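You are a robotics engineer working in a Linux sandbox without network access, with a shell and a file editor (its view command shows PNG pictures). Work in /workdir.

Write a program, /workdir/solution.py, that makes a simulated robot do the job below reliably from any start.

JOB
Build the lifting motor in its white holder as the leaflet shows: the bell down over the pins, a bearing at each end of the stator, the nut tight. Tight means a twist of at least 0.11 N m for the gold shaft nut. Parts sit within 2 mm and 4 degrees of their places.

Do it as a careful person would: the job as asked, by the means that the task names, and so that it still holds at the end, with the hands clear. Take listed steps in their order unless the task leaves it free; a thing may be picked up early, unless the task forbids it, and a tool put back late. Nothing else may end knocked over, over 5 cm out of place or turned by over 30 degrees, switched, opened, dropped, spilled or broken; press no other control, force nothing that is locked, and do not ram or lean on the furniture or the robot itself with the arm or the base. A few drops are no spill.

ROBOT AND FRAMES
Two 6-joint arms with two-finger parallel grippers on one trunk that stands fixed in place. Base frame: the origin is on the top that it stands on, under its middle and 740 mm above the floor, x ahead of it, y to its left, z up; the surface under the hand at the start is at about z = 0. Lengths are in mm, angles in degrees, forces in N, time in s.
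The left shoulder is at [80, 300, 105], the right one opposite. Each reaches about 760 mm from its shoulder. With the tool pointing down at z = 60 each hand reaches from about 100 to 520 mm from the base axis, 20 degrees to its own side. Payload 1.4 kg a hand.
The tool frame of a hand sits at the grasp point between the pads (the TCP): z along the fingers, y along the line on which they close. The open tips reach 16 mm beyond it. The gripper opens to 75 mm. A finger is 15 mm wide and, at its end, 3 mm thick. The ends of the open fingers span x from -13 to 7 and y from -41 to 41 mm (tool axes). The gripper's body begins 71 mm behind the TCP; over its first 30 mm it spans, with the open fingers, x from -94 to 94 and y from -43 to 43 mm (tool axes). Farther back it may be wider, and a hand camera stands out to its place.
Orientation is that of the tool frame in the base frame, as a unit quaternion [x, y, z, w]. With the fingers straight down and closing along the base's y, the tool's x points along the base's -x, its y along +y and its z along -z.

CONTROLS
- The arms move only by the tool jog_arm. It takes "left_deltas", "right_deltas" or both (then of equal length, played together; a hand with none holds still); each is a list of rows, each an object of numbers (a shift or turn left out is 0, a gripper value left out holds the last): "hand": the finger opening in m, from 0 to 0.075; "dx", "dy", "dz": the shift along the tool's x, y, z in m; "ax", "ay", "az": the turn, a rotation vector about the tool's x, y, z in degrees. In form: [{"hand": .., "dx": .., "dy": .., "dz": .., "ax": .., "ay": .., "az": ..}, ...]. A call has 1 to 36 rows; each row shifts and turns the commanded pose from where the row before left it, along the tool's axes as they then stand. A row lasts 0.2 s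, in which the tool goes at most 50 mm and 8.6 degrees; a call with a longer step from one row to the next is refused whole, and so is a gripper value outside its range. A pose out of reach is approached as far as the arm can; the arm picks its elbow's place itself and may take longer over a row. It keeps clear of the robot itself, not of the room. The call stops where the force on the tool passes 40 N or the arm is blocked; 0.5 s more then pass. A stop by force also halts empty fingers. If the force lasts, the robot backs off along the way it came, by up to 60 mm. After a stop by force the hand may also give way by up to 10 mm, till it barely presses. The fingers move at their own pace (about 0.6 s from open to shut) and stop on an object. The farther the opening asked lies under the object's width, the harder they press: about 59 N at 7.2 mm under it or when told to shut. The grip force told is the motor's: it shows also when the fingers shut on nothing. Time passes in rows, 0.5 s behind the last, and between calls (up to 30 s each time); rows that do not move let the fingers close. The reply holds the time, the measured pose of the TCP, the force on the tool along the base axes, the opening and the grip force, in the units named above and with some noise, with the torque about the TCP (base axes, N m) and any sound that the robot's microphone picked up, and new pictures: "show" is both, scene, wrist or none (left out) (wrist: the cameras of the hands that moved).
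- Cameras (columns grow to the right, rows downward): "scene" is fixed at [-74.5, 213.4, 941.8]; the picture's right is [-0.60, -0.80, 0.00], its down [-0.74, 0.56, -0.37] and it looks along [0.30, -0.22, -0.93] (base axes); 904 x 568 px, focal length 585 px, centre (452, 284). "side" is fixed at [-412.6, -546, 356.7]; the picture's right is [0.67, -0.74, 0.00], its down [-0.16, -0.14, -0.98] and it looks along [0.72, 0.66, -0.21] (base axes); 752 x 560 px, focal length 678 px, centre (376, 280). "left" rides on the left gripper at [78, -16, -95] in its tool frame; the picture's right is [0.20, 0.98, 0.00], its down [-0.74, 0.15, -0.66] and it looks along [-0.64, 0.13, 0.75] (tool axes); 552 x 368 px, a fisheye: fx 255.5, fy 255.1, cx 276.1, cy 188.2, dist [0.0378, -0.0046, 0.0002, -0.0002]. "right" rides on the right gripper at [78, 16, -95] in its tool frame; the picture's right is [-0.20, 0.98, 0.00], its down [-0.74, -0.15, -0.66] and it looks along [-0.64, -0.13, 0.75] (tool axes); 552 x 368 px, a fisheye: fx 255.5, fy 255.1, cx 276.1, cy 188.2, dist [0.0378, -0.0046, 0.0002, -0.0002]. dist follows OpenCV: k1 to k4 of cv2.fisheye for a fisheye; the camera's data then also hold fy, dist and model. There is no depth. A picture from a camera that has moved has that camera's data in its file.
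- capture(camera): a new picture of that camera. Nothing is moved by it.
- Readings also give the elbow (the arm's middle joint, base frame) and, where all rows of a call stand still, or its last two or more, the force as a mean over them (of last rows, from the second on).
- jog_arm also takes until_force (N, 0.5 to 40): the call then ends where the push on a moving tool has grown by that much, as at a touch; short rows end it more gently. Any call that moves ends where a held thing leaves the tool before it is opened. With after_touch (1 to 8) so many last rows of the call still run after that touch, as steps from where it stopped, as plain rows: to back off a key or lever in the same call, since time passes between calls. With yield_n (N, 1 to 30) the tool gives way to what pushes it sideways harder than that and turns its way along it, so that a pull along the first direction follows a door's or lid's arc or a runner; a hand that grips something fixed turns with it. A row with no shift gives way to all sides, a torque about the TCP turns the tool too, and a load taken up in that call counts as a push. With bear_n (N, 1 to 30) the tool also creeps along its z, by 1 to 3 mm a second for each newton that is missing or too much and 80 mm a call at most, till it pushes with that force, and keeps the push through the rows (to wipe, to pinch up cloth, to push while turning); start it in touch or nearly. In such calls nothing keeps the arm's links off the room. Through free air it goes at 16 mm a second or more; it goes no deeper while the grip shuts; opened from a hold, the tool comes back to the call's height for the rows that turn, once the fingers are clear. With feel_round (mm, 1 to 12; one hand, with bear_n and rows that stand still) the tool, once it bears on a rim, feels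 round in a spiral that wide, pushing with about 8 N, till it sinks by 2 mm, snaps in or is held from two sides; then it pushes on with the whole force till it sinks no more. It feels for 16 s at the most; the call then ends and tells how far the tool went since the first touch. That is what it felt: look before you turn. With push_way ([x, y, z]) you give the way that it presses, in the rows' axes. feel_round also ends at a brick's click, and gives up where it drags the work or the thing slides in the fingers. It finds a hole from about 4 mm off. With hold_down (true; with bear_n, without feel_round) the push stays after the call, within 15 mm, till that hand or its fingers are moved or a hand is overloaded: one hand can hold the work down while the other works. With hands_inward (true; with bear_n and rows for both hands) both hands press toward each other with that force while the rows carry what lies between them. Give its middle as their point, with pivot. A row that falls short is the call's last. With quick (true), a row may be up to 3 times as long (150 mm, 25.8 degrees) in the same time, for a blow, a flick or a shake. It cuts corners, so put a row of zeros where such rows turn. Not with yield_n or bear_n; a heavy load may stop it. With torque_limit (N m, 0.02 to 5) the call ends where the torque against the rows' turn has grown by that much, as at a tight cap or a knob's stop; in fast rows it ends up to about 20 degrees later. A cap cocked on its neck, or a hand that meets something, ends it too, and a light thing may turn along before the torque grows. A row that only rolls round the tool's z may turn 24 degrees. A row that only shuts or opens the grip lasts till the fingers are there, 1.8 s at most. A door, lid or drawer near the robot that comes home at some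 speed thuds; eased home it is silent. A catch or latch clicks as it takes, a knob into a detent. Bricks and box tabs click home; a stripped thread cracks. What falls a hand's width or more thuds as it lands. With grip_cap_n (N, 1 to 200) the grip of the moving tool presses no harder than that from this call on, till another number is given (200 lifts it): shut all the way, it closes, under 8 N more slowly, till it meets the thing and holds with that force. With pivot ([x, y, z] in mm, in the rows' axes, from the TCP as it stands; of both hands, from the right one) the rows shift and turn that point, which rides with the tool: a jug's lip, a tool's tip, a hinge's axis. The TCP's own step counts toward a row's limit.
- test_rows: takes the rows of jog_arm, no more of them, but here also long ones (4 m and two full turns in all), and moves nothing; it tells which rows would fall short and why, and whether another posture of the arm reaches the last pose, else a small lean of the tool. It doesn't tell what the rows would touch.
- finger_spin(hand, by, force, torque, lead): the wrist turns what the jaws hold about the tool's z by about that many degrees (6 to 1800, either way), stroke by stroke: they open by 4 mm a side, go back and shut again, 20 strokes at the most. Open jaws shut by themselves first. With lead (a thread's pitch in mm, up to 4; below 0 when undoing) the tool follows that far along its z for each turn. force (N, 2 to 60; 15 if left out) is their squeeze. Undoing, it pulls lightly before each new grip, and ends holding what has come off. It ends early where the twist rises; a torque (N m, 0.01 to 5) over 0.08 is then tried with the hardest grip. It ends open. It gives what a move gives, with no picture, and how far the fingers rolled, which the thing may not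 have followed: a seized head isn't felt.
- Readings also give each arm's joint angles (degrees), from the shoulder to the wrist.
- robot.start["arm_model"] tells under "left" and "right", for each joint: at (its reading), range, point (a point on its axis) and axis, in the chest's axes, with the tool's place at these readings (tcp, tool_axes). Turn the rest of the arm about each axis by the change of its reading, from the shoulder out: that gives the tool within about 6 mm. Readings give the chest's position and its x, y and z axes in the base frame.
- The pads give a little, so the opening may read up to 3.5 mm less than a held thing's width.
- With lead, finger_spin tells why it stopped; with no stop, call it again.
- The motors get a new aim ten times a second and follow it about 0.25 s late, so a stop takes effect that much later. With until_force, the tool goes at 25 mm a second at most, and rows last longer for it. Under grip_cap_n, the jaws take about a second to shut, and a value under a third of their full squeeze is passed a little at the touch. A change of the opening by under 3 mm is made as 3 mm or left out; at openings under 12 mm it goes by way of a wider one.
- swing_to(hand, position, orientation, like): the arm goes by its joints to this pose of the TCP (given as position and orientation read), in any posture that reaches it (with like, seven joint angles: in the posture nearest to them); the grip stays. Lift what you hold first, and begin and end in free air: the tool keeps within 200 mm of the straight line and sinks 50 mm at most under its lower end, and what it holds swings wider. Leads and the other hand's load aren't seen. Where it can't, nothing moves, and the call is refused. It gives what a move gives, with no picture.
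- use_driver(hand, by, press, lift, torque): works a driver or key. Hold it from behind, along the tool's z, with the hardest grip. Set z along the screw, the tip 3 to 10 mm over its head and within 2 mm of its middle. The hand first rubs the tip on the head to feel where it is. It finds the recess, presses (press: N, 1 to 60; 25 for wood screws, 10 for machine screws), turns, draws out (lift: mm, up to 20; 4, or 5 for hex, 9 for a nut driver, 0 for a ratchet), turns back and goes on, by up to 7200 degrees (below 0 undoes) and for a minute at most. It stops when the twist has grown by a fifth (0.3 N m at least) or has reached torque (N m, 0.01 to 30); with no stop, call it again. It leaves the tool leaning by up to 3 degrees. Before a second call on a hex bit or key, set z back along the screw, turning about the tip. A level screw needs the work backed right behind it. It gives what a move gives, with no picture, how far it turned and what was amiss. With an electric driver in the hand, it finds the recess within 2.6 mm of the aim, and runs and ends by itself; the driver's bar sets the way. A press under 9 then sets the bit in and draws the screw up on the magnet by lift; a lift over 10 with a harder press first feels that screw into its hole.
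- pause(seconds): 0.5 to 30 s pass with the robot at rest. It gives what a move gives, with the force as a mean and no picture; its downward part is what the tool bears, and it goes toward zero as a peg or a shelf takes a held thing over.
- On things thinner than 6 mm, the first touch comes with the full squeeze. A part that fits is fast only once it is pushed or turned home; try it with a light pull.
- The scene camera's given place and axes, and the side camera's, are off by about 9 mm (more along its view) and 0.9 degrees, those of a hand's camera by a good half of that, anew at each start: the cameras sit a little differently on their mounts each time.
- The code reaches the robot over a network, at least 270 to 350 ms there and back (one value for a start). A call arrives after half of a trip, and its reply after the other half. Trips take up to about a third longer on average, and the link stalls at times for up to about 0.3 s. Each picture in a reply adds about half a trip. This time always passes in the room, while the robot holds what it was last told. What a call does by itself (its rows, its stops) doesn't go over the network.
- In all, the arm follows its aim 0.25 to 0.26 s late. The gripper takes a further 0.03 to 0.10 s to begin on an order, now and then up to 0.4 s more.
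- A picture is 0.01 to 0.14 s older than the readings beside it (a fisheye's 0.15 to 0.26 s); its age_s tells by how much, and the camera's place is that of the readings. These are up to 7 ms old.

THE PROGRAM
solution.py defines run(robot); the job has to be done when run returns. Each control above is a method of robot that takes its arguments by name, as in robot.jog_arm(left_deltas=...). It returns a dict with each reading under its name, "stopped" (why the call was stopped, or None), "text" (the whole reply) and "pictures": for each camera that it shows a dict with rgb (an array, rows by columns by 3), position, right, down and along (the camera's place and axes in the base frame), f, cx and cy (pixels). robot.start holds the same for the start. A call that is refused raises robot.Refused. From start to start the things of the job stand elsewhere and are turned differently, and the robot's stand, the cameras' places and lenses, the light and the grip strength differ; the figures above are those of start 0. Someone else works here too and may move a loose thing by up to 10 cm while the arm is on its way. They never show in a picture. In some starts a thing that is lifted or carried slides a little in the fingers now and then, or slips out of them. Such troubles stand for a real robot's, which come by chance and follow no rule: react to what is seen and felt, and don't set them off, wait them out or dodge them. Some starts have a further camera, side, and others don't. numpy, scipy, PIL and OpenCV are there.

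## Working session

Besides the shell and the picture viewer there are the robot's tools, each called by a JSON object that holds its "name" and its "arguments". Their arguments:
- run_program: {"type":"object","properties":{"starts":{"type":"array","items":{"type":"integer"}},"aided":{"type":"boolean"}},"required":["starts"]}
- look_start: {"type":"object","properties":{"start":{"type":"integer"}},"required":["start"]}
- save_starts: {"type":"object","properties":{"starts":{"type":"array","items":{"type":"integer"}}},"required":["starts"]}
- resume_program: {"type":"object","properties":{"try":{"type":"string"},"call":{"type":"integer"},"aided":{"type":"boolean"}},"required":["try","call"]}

Start 0 reads:
clock: 0.0
left_position: [395.1, 296.7, 116.2]
left_orientation: [0.0, 1.0, -0.003, -0.011]
left_ft_force: [0.3, 0.0, -0.1]
left_ft_torque: [-0.04, 0.0, 0.02]
left_gripper_width: 74.9
left_grip_force: 0.1
left_joint angles: [0.4, 25.2, 0.0, 76.0, 80.1, 89.7, 0.3]
left_elbow: [192.1, 298.9, 343.9]
right_position: [387.6, -220.4, 121.5]
right_orientation: [0.003, 1.0, 0.0, -0.011]
right_ft_force: [0.3, -0.8, 0.3]
right_ft_torque: [0.03, -0.02, 0.02]
right_gripper_width: 74.9
right_grip_force: 0.0
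right_joint angles: [12.0, 25.5, 0.0, 74.3, 81.5, 89.8, 12.4]
right_elbow: [190.9, -272.1, 343.0]
chest position: [0.2, 0.1, 105.0]
chest axes: [[1.0, 0.0, 0.0], [0.0, 1.0, 0.0], [0.0, 0.0, 1.0]]
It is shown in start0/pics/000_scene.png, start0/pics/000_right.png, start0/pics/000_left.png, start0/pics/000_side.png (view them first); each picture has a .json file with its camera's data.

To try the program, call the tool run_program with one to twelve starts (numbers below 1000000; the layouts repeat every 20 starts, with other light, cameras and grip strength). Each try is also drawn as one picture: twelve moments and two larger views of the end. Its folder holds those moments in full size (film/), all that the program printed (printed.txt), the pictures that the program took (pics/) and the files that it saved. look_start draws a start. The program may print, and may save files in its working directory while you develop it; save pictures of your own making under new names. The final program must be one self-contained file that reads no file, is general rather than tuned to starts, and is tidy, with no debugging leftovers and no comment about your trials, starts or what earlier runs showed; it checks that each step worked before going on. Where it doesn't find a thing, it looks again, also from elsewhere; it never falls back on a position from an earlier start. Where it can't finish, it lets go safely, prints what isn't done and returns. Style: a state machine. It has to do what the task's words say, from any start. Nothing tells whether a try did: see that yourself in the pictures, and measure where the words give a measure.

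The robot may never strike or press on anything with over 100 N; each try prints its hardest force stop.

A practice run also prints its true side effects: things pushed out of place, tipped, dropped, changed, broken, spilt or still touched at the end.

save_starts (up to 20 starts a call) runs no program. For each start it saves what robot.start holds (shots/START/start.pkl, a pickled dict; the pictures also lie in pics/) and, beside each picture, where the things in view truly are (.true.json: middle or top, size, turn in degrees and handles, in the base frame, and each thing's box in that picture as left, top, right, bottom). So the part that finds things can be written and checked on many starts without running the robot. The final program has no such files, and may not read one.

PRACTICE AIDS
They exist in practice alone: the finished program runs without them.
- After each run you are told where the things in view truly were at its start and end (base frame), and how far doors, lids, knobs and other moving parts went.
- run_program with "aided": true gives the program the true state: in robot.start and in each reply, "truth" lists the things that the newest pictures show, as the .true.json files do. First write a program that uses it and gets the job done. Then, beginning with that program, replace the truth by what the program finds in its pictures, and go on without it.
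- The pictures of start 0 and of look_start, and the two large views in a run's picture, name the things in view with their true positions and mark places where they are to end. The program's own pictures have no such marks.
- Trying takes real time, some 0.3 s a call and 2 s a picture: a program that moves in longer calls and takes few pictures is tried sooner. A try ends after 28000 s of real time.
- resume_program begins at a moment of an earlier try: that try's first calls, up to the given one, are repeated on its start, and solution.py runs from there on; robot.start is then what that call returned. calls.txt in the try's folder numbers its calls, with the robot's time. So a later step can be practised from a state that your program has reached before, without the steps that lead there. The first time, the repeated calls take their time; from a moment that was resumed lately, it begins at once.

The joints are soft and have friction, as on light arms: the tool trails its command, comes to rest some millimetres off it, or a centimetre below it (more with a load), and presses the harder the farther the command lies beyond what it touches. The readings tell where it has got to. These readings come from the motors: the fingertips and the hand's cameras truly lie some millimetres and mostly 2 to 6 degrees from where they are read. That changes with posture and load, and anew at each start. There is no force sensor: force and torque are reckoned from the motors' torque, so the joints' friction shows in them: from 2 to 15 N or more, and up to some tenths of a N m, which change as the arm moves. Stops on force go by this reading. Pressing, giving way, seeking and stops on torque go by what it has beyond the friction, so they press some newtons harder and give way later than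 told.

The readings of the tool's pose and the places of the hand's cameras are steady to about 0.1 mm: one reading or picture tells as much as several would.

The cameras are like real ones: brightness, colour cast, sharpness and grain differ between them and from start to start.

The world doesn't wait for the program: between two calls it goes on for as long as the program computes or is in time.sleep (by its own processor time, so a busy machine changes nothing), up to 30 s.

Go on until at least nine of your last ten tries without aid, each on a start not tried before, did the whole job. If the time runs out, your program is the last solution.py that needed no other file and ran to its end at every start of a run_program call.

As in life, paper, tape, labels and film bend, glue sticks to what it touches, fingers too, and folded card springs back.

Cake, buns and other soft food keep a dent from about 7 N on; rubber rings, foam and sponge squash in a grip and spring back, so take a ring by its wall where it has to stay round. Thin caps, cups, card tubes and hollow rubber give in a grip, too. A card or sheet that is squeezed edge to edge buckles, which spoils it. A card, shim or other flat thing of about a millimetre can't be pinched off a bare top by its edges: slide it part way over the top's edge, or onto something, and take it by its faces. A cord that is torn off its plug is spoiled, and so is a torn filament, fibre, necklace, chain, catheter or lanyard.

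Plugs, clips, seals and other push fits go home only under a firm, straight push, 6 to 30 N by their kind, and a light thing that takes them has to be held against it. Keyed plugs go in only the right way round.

```bash
cd /workdir; ls -laR . | head -60; nproc; free -g; python3 -c "import cv2,numpy,scipy;print(cv2.__version__,numpy.__version__,scipy.__version__)"; cat start0/pics/*.json
```

```text
.:
total 16
drwxr-xr-x  4 agent agent 4096 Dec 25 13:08 .
drwxr-xr-x 22 root  root  4096 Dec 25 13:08 ..
drwxr-xr-x  2 agent agent 4096 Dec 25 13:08 pics
drwxr-xr-x  3 agent agent 4096 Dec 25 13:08 start0

./pics:
total 8
drwxr-xr-x 2 agent agent 4096 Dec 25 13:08 .
drwxr-xr-x 4 agent agent 4096 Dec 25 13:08 ..

./start0:
total 12
drwxr-xr-x 3 agent agent 4096 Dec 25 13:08 .
drwxr-xr-x 4 agent agent 4096 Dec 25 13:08 ..
drwxr-xr-x 2 agent agent 4096 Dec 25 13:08 pics

./start0/pics:
total 2044
drwxr-xr-x 2 agent agent   4096 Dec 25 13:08 .
drwxr-xr-x 3 agent agent   4096 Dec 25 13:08 ..
-rw-r--r-- 1 agent agent    271 Jan  1  1970 000_left.json
-rw-r--r-- 1 agent agent 242265 Jan  1  1970 000_left.png
-rw-r--r-- 1 agent agent    274 Jan  1  1970 000_right.json
-rw-r--r-- 1 agent agent 324085 Jan  1  1970 000_right.png
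-rw-r--r-- 1 agent agent    193 Jan  1  1970 000_scene.json
-rw-r--r-- 1 agent agent 892655 Jan  1  1970 000_scene.png
-rw-r--r-- 1 agent agent    197 Jan  1  1970 000_side.json
-rw-r--r-- 1 agent agent 600436 Jan  1  1970 000_side.png
2
               total        used        free      shared  buff/cache   available
Mem:               3           0           3           0           0           3
Swap:              0           0           0
4.12.0 2.3.5 1.16.1
{"position": [318.1, 281.1, 212.4], "right": [-0.2033, 0.9791, -0.001], "down": [0.7532, 0.157, 0.6387], "along": [0.6256, 0.1291, -0.7694], "f": 255.5, "cx": 276.1, "cy": 188.2, "fy": 255.1, "dist": [0.0378, -0.0046, 0.0002, -0.0002], "model": "fisheye", "age_s": 0.215}{"position": [312.5, -203.7, 218.9], "right": [0.2098, 0.9777, -0.0058], "down": [0.7527, -0.1577, 0.6392], "along": [0.624, -0.1384, -0.7691], "f": 255.5, "cx": 276.1, "cy": 188.2, "fy": 255.1, "dist": [0.0378, -0.0046, 0.0002, -0.0002], "model": "fisheye", "age_s": 0.205}{"position": [-74.5, 213.4, 941.8], "right": [-0.5995, -0.8004, 0.0], "down": [-0.7429, 0.5565, -0.372], "along": [0.2978, -0.223, -0.9282], "f": 585.3, "cx": 452.0, "cy": 284.0, "age_s": 0.13}{"position": [-412.6, -546.0, 356.7], "right": [0.6749, -0.7379, 0.0], "down": [-0.1551, -0.1419, -0.9777], "along": [0.7214, 0.6599, -0.2102], "f": 677.7, "cx": 376.0, "cy": 280.0, "age_s": 0.123}
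```

View /workdir/start0/pics/000_scene.png

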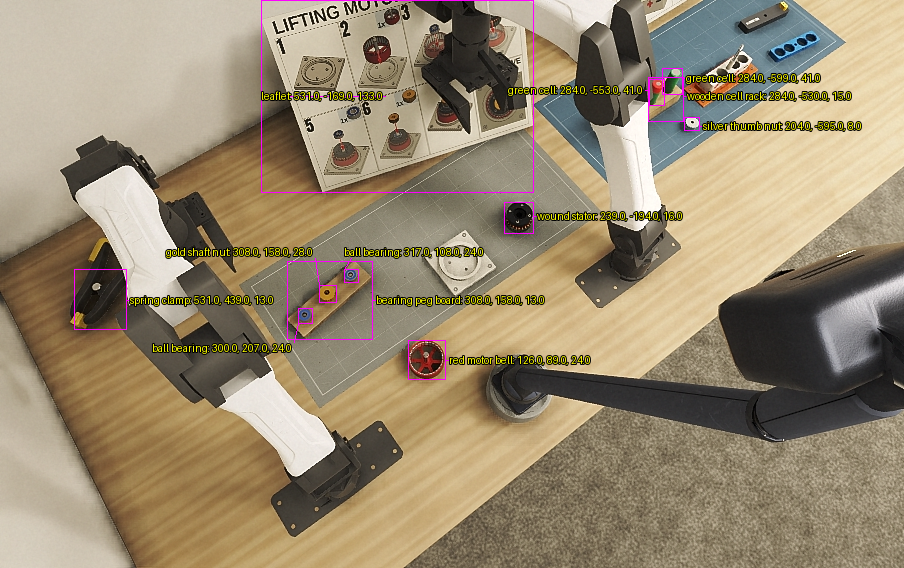

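View /workdir/start0/pics/000_right.png

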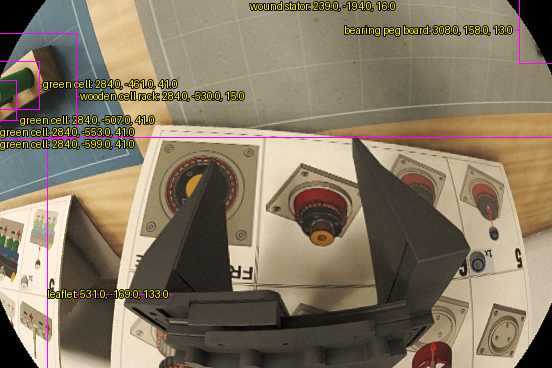

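View /workdir/start0/pics/000_left.png

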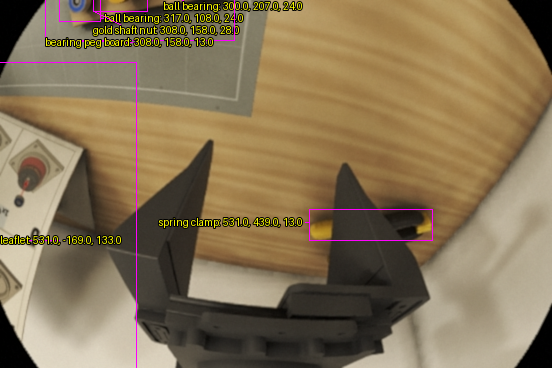

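View /workdir/start0/pics/000_side.png

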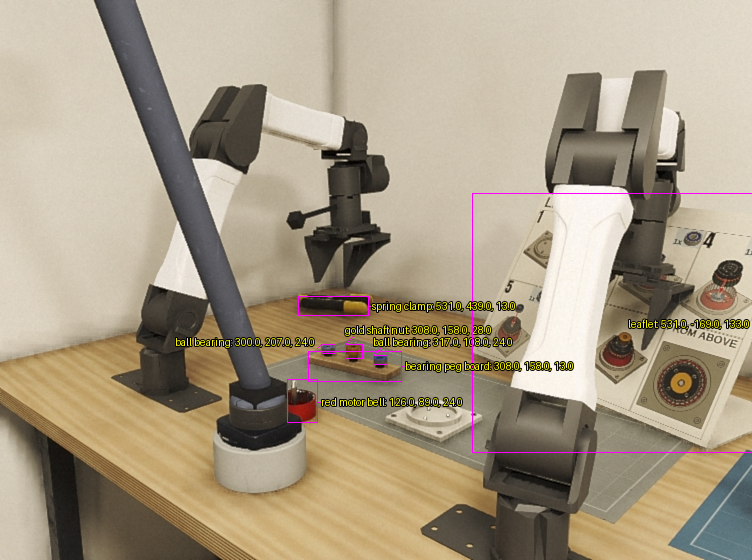

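{"name": "save_starts", "arguments": {"starts": [0,1,2,3,4,5,6,7,8,9,10,11,12,13,14,15,16,17,18,19]}}

```text
shots/0: start.pkl, pics/000_scene.true.json, pics/000_right.true.json, pics/000_left.true.json, pics/000_side.true.json
shots/1: start.pkl, pics/000_scene.true.json, pics/000_right.true.json, pics/000_left.true.json, pics/000_side.true.json
shots/2: start.pkl, pics/000_scene.true.json, pics/000_right.true.json, pics/000_left.true.json, pics/000_side.true.json
shots/3: start.pkl, pics/000_scene.true.json, pics/000_right.true.json, pics/000_left.true.json, pics/000_side.true.json
shots/4: start.pkl, pics/000_scene.true.json, pics/000_right.true.json, pics/000_left.true.json, pics/000_side.true.json
shots/5: start.pkl, pics/000_scene.true.json, pics/000_right.true.json, pics/000_left.true.json, pics/000_side.true.json
shots/6: start.pkl, pics/000_scene.true.json, pics/000_right.true.json, pics/000_left.true.json, pics/000_side.true.json
shots/7: start.pkl, pics/000_scene.true.json, pics/000_right.true.json, pics/000_left.true.json, pics/000_side.true.json
shots/8: start.pkl, pics/000_scene.true.json, pics/000_right.true.json, pics/000_left.true.json, pics/000_side.true.json
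shots/9: start.pkl, pics/000_scene.true.json, pics/000_right.true.json, pics/000_left.true.json, pics/000_side.true.json
shots/10: start.pkl, pics/000_scene.true.json, pics/000_right.true.json, pics/000_left.true.json, pics/000_side.true.json
shots/11: start.pkl, pics/000_scene.true.json, pics/000_right.true.json, pics/000_left.true.json, pics/000_side.true.json
shots/12: start.pkl, pics/000_scene.true.json, pics/000_right.true.json, pics/000_left.true.json, pics/000_side.true.json
shots/13: start.pkl, pics/000_scene.true.json, pics/000_right.true.json, pics/000_left.true.json, pics/000_side.true.json
shots/14: start.pkl, pics/000_scene.true.json, pics/000_right.true.json, pics/000_left.true.json, pics/000_side.true.json
shots/15: start.pkl, pics/000_scene.true.json, pics/000_right.true.json, pics/000_left.true.json, pics/000_side.true.json
shots/16: start.pkl, pics/000_scene.true.json, pics/000_right.true.json, pics/000_left.true.json, pics/000_side.true.json
shots/17: start.pkl, pics/000_scene.true.json, pics/000_right.true.json, pics/000_left.true.json, pics/000_side.true.json
shots/18: start.pkl, pics/000_scene.true.json, pics/000_right.true.json, pics/000_left.true.json, pics/000_side.true.json
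shots/19: start.pkl, pics/000_scene.true.json, pics/000_right.true.json, pics/000_left.true.json, pics/000_side.true.json
```

```bash
cd /workdir; ls shots/0 shots/0/pics; python3 -m json.tool shots/0/pics/000_scene.true.json | tr -d ' \n' | sed 's/},{/},\n{/g'; echo; python3 -c "
import pickle
d=pickle.load(open('shots/0/start.pkl','rb'))
for k,v in d.items():
    if k=='pictures':
        for c,p in v.items(): print(c,{a:(b if a!='rgb' else b.shape) for a,b in p.items()})
    else: print(k,':',v)
"
```

```text
shots/0:
pics
start.pkl

shots/0/pics:
000_left.json
000_left.png
000_left.true.json
000_right.json
000_right.png
000_right.true.json
000_scene.json
000_scene.png
000_scene.true.json
000_side.json
000_side.png
000_side.true.json
{"time_s":0.0,"things":[{"name":"redmotorbell","centre":[126.0,89.0,24.0],"size":[58.0,58.0,48.0],"yaw":170.0,"tilt":0,"foot_top_z":[0.0,48.0],"box":[408,340,445,379]},
{"name":"ballbearing","centre":[300.0,207.0,24.0],"size":[22.0,22.0,7.0],"yaw":-81.0,"tilt":0,"foot_top_z":[20.0,27.0],"box":[298,308,312,323]},
{"name":"woundstator","centre":[239.0,-194.0,16.0],"size":[50.0,50.0,31.0],"yaw":83.0,"tilt":0,"foot_top_z":[0.0,31.0],"box":[504,202,533,233]},
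{"name":"ballbearing","centre":[317.0,108.0,24.0],"size":[22.0,22.0,7.0],"yaw":-81.0,"tilt":0,"foot_top_z":[20.0,27.0],"box":[344,269,358,282]},
{"name":"goldshaftnut","centre":[308.0,158.0,28.0],"size":[27.0,27.0,16.0],"yaw":99.0,"tilt":0,"foot_top_z":[20.0,36.0],"box":[319,285,336,302]},
{"name":"leaflet","centre":[531.0,-169.0,133.0],"size":[420.0,193.0,265.0],"yaw":-105.0,"tilt":0,"foot_top_z":[0.0,265.0],"box":[261,0,533,192]},
{"name":"bearingpegboard","centre":[308.0,158.0,13.0],"size":[150.0,44.0,26.0],"yaw":-81.0,"tilt":0,"foot_top_z":[0.0,26.0],"box":[287,261,372,339]},
{"name":"springclamp","centre":[531.0,439.0,13.0],"size":[152.0,43.0,23.0],"yaw":125.0,"tilt":1,"foot_top_z":[0.0,26.0],"handles":[[570.0,421.0,12.0]],"box":[74,269,126,329]},
{"name":"greencell","centre":[284.0,-461.0,41.0],"size":[21.0,21.0,70.0],"yaw":90.0,"tilt":180,"foot_top_z":[6.0,76.0]},
{"name":"greencell","centre":[284.0,-507.0,41.0],"size":[21.0,21.0,70.0],"yaw":90.0,"tilt":0,"foot_top_z":[6.0,76.0]},
{"name":"woodencellrack","centre":[284.0,-530.0,15.0],"size":[180.0,44.0,30.0],"yaw":-90.0,"tilt":0,"foot_top_z":[0.0,30.0],"box":[648,77,683,121]},
{"name":"greencell","centre":[284.0,-553.0,41.0],"size":[21.0,21.0,70.0],"yaw":90.0,"tilt":0,"foot_top_z":[6.0,76.0],"box":[649,79,664,105]},
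{"name":"greencell","centre":[284.0,-599.0,41.0],"size":[21.0,21.0,70.0],"yaw":90.0,"tilt":180,"foot_top_z":[6.0,76.0],"box":[662,68,682,94]},
{"name":"silverthumbnut","centre":[204.0,-595.0,8.0],"size":[25.0,25.0,16.0],"yaw":90.0,"tilt":0,"foot_top_z":[0.0,16.0],"box":[684,117,699,130]}]}
stopped : None
text : clock: 0.0
left_position: [395.1, 296.7, 116.2]
left_orientation: [0.0, 1.0, -0.003, -0.011]
left_ft_force: [0.3, 0.0, -0.1]
left_ft_torque: [-0.04, 0.0, 0.02]
left_gripper_width: 74.9
left_grip_force: 0.1
left_joint angles: [0.4, 25.2, 0.0, 76.0, 80.1, 89.7, 0.3]
left_elbow: [192.1, 298.9, 343.9]
right_position: [387.6, -220.4, 121.5]
right_orientation: [0.003, 1.0, 0.0, -0.011]
right_ft_force: [0.3, -0.8, 0.3]
right_ft_torque: [0.03, -0.02, 0.02]
right_gripper_width: 74.9
right_grip_force: 0.0
right_joint angles: [12.0, 25.5, 0.0, 74.3, 81.5, 89.8, 12.4]
right_elbow: [190.9, -272.1, 343.0]
chest position: [0.2, 0.1, 105.0]
chest axes: [[1.0, 0.0, 0.0], [0.0, 1.0, 0.0], [0.0, 0.0, 1.0]]
clock : 0.0
left_position : [395.1, 296.7, 116.2]
left_orientation : [0.0, 1.0, -0.003, -0.011]
left_ft_force : [0.3, 0.0, -0.1]
left_ft_torque : [-0.04, 0.0, 0.02]
left_gripper_width : 74.9
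left_grip_force : 0.1
left_joint angles : [0.4, 25.2, 0.0, 76.0, 80.1, 89.7, 0.3]
left_elbow : [192.1, 298.9, 343.9]
right_position : [387.6, -220.4, 121.5]
right_orientation : [0.003, 1.0, 0.0, -0.011]
right_ft_force : [0.3, -0.8, 0.3]
right_ft_torque : [0.03, -0.02, 0.02]
right_gripper_width : 74.9
right_grip_force : 0.0
right_joint angles : [12.0, 25.5, 0.0, 74.3, 81.5, 89.8, 12.4]
right_elbow : [190.9, -272.1, 343.0]
chest position : [0.2, 0.1, 105.0]
chest axes : [[1.0, 0.0, 0.0], [0.0, 1.0, 0.0], [0.0, 0.0, 1.0]]
scene {'position': array([-74.5, 213.4, 941.8]), 'right': array([-0.5995, -0.8004,  0.    ]), 'down': array([-0.7429,  0.5565, -0.372 ]), 'along': array([ 0.2978, -0.223 , -0.9282]), 'f': 585.3, 'cx': 452.0, 'cy': 284.0, 'age_s': 0.13, 'rgb': (568, 904, 3)}
right {'position': array([ 312.5, -203.7,  218.9]), 'right': array([ 0.2098,  0.9777, -0.0058]), 'down': array([ 0.7527, -0.1577,  0.6392]), 'along': array([ 0.624 , -0.1384, -0.7691]), 'f': 255.5, 'cx': 276.1, 'cy': 188.2, 'fy': 255.1, 'dist': array([ 0.0378, -0.0046,  0.0002, -0.0002]), 'model': 'fisheye', 'age_s': 0.205, 'rgb': (368, 552, 3)}
left {'position': array([318.1, 281.1, 212.4]), 'right': array([-0.2033,  0.9791, -0.001 ]), 'down': array([0.7532, 0.157 , 0.6387]), 'along': array([ 0.6256,  0.1291, -0.7694]), 'f': 255.5, 'cx': 276.1, 'cy': 188.2, 'fy': 255.1, 'dist': array([ 0.0378, -0.0046,  0.0002, -0.0002]), 'model': 'fisheye', 'age_s': 0.215, 'rgb': (368, 552, 3)}
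side {'position': array([-412.6, -546. ,  356.7]), 'right': array([ 0.6749, -0.7379,  0.    ]), 'down': array([-0.1551, -0.1419, -0.9777]), 'along': array([ 0.7214,  0.6599, -0.2102]), 'f': 677.7, 'cx': 376.0, 'cy': 280.0, 'age_s': 0.123, 'rgb': (560, 752, 3)}
arm_model : {'left': {'at': [0.35, 25.19, 0.0, 75.99, 80.08, 89.71, 0.35], 'range': [[-148.0, 173.0], [-88.0, 118.0], [0.0, 0.0], [2.0, 175.0], [-88.0, 88.0], [2.0, 178.0], [-118.0, 118.0]], 'point': [[60.0, 300.0, -40.9], [80.0, 299.9, 0.0], [80.0, 299.9, 0.0], [192.4, 299.2, 238.9], [444.4, 297.6, 250.3], [482.2, 297.4, 175.4], [441.9, 297.5, 141.0]], 'axis': [[0.0, 0.0, -1.0], [0.0061, 1.0, 0.0], [0.0, 0.0, 0.0], [0.0061, 1.0, 0.0], [0.0061, 1.0, 0.0], [0.9997, -0.0061, -0.0221], [0.0222, 0.0049, 0.9997]], 'slides': [False, False, False, False, False, False, False], 'tcp': [395.0, 296.8, 11.0], 'tool_axes': [[-0.9998, 0.0, 0.0222], [-0.0001, 1.0, -0.0049], [-0.0222, -0.0049, -0.9997]]}, 'right': {'at': [11.95, 25.51, 0.0, 74.29, 81.48, 89.76, 12.39], 'range': [[-148.0, 173.0], [-88.0, 118.0], [0.0, 0.0], [2.0, 175.0], [-88.0, 88.0], [2.0, 178.0], [-118.0, 118.0]], 'point': [[60.0, -300.0, -40.9], [79.6, -295.8, 0.0], [79.6, -295.8, 0.0], [190.8, -272.3, 238.3], [437.0, -220.2, 255.7], [474.0, -212.4, 180.8], [434.6, -220.5, 146.4]], 'axis': [[0.0, 0.0, 1.0], [-0.2071, 0.9783, 0.0], [0.0, 0.0, 0.0], [-0.2071, 0.9783, 0.0], [-0.2071, 0.9783, 0.0], [-0.9781, -0.2071, 0.0224], [-0.0228, -0.0005, -0.9997]], 'slides': [False, False, False, False, False, False, False], 'tcp': [387.6, -220.3, 16.5], 'tool_axes': [[-0.9997, 0.0076, 0.0228], [0.0076, 1.0, -0.0007], [-0.0228, -0.0005, -0.9997]]}}
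```

```bash
cd /workdir; python3 -c "
from PIL import Image
for g in range(5):
    W=Image.new('RGB',(904*2,568*2))
    for i in range(4):
        W.paste(Image.open(f'shots/{g*4+i}/pics/000_scene.png'),((i%2)*904,(i//2)*568))
    W.save(f'pics/m{g}.png')
"
```

```text
(no output)
```

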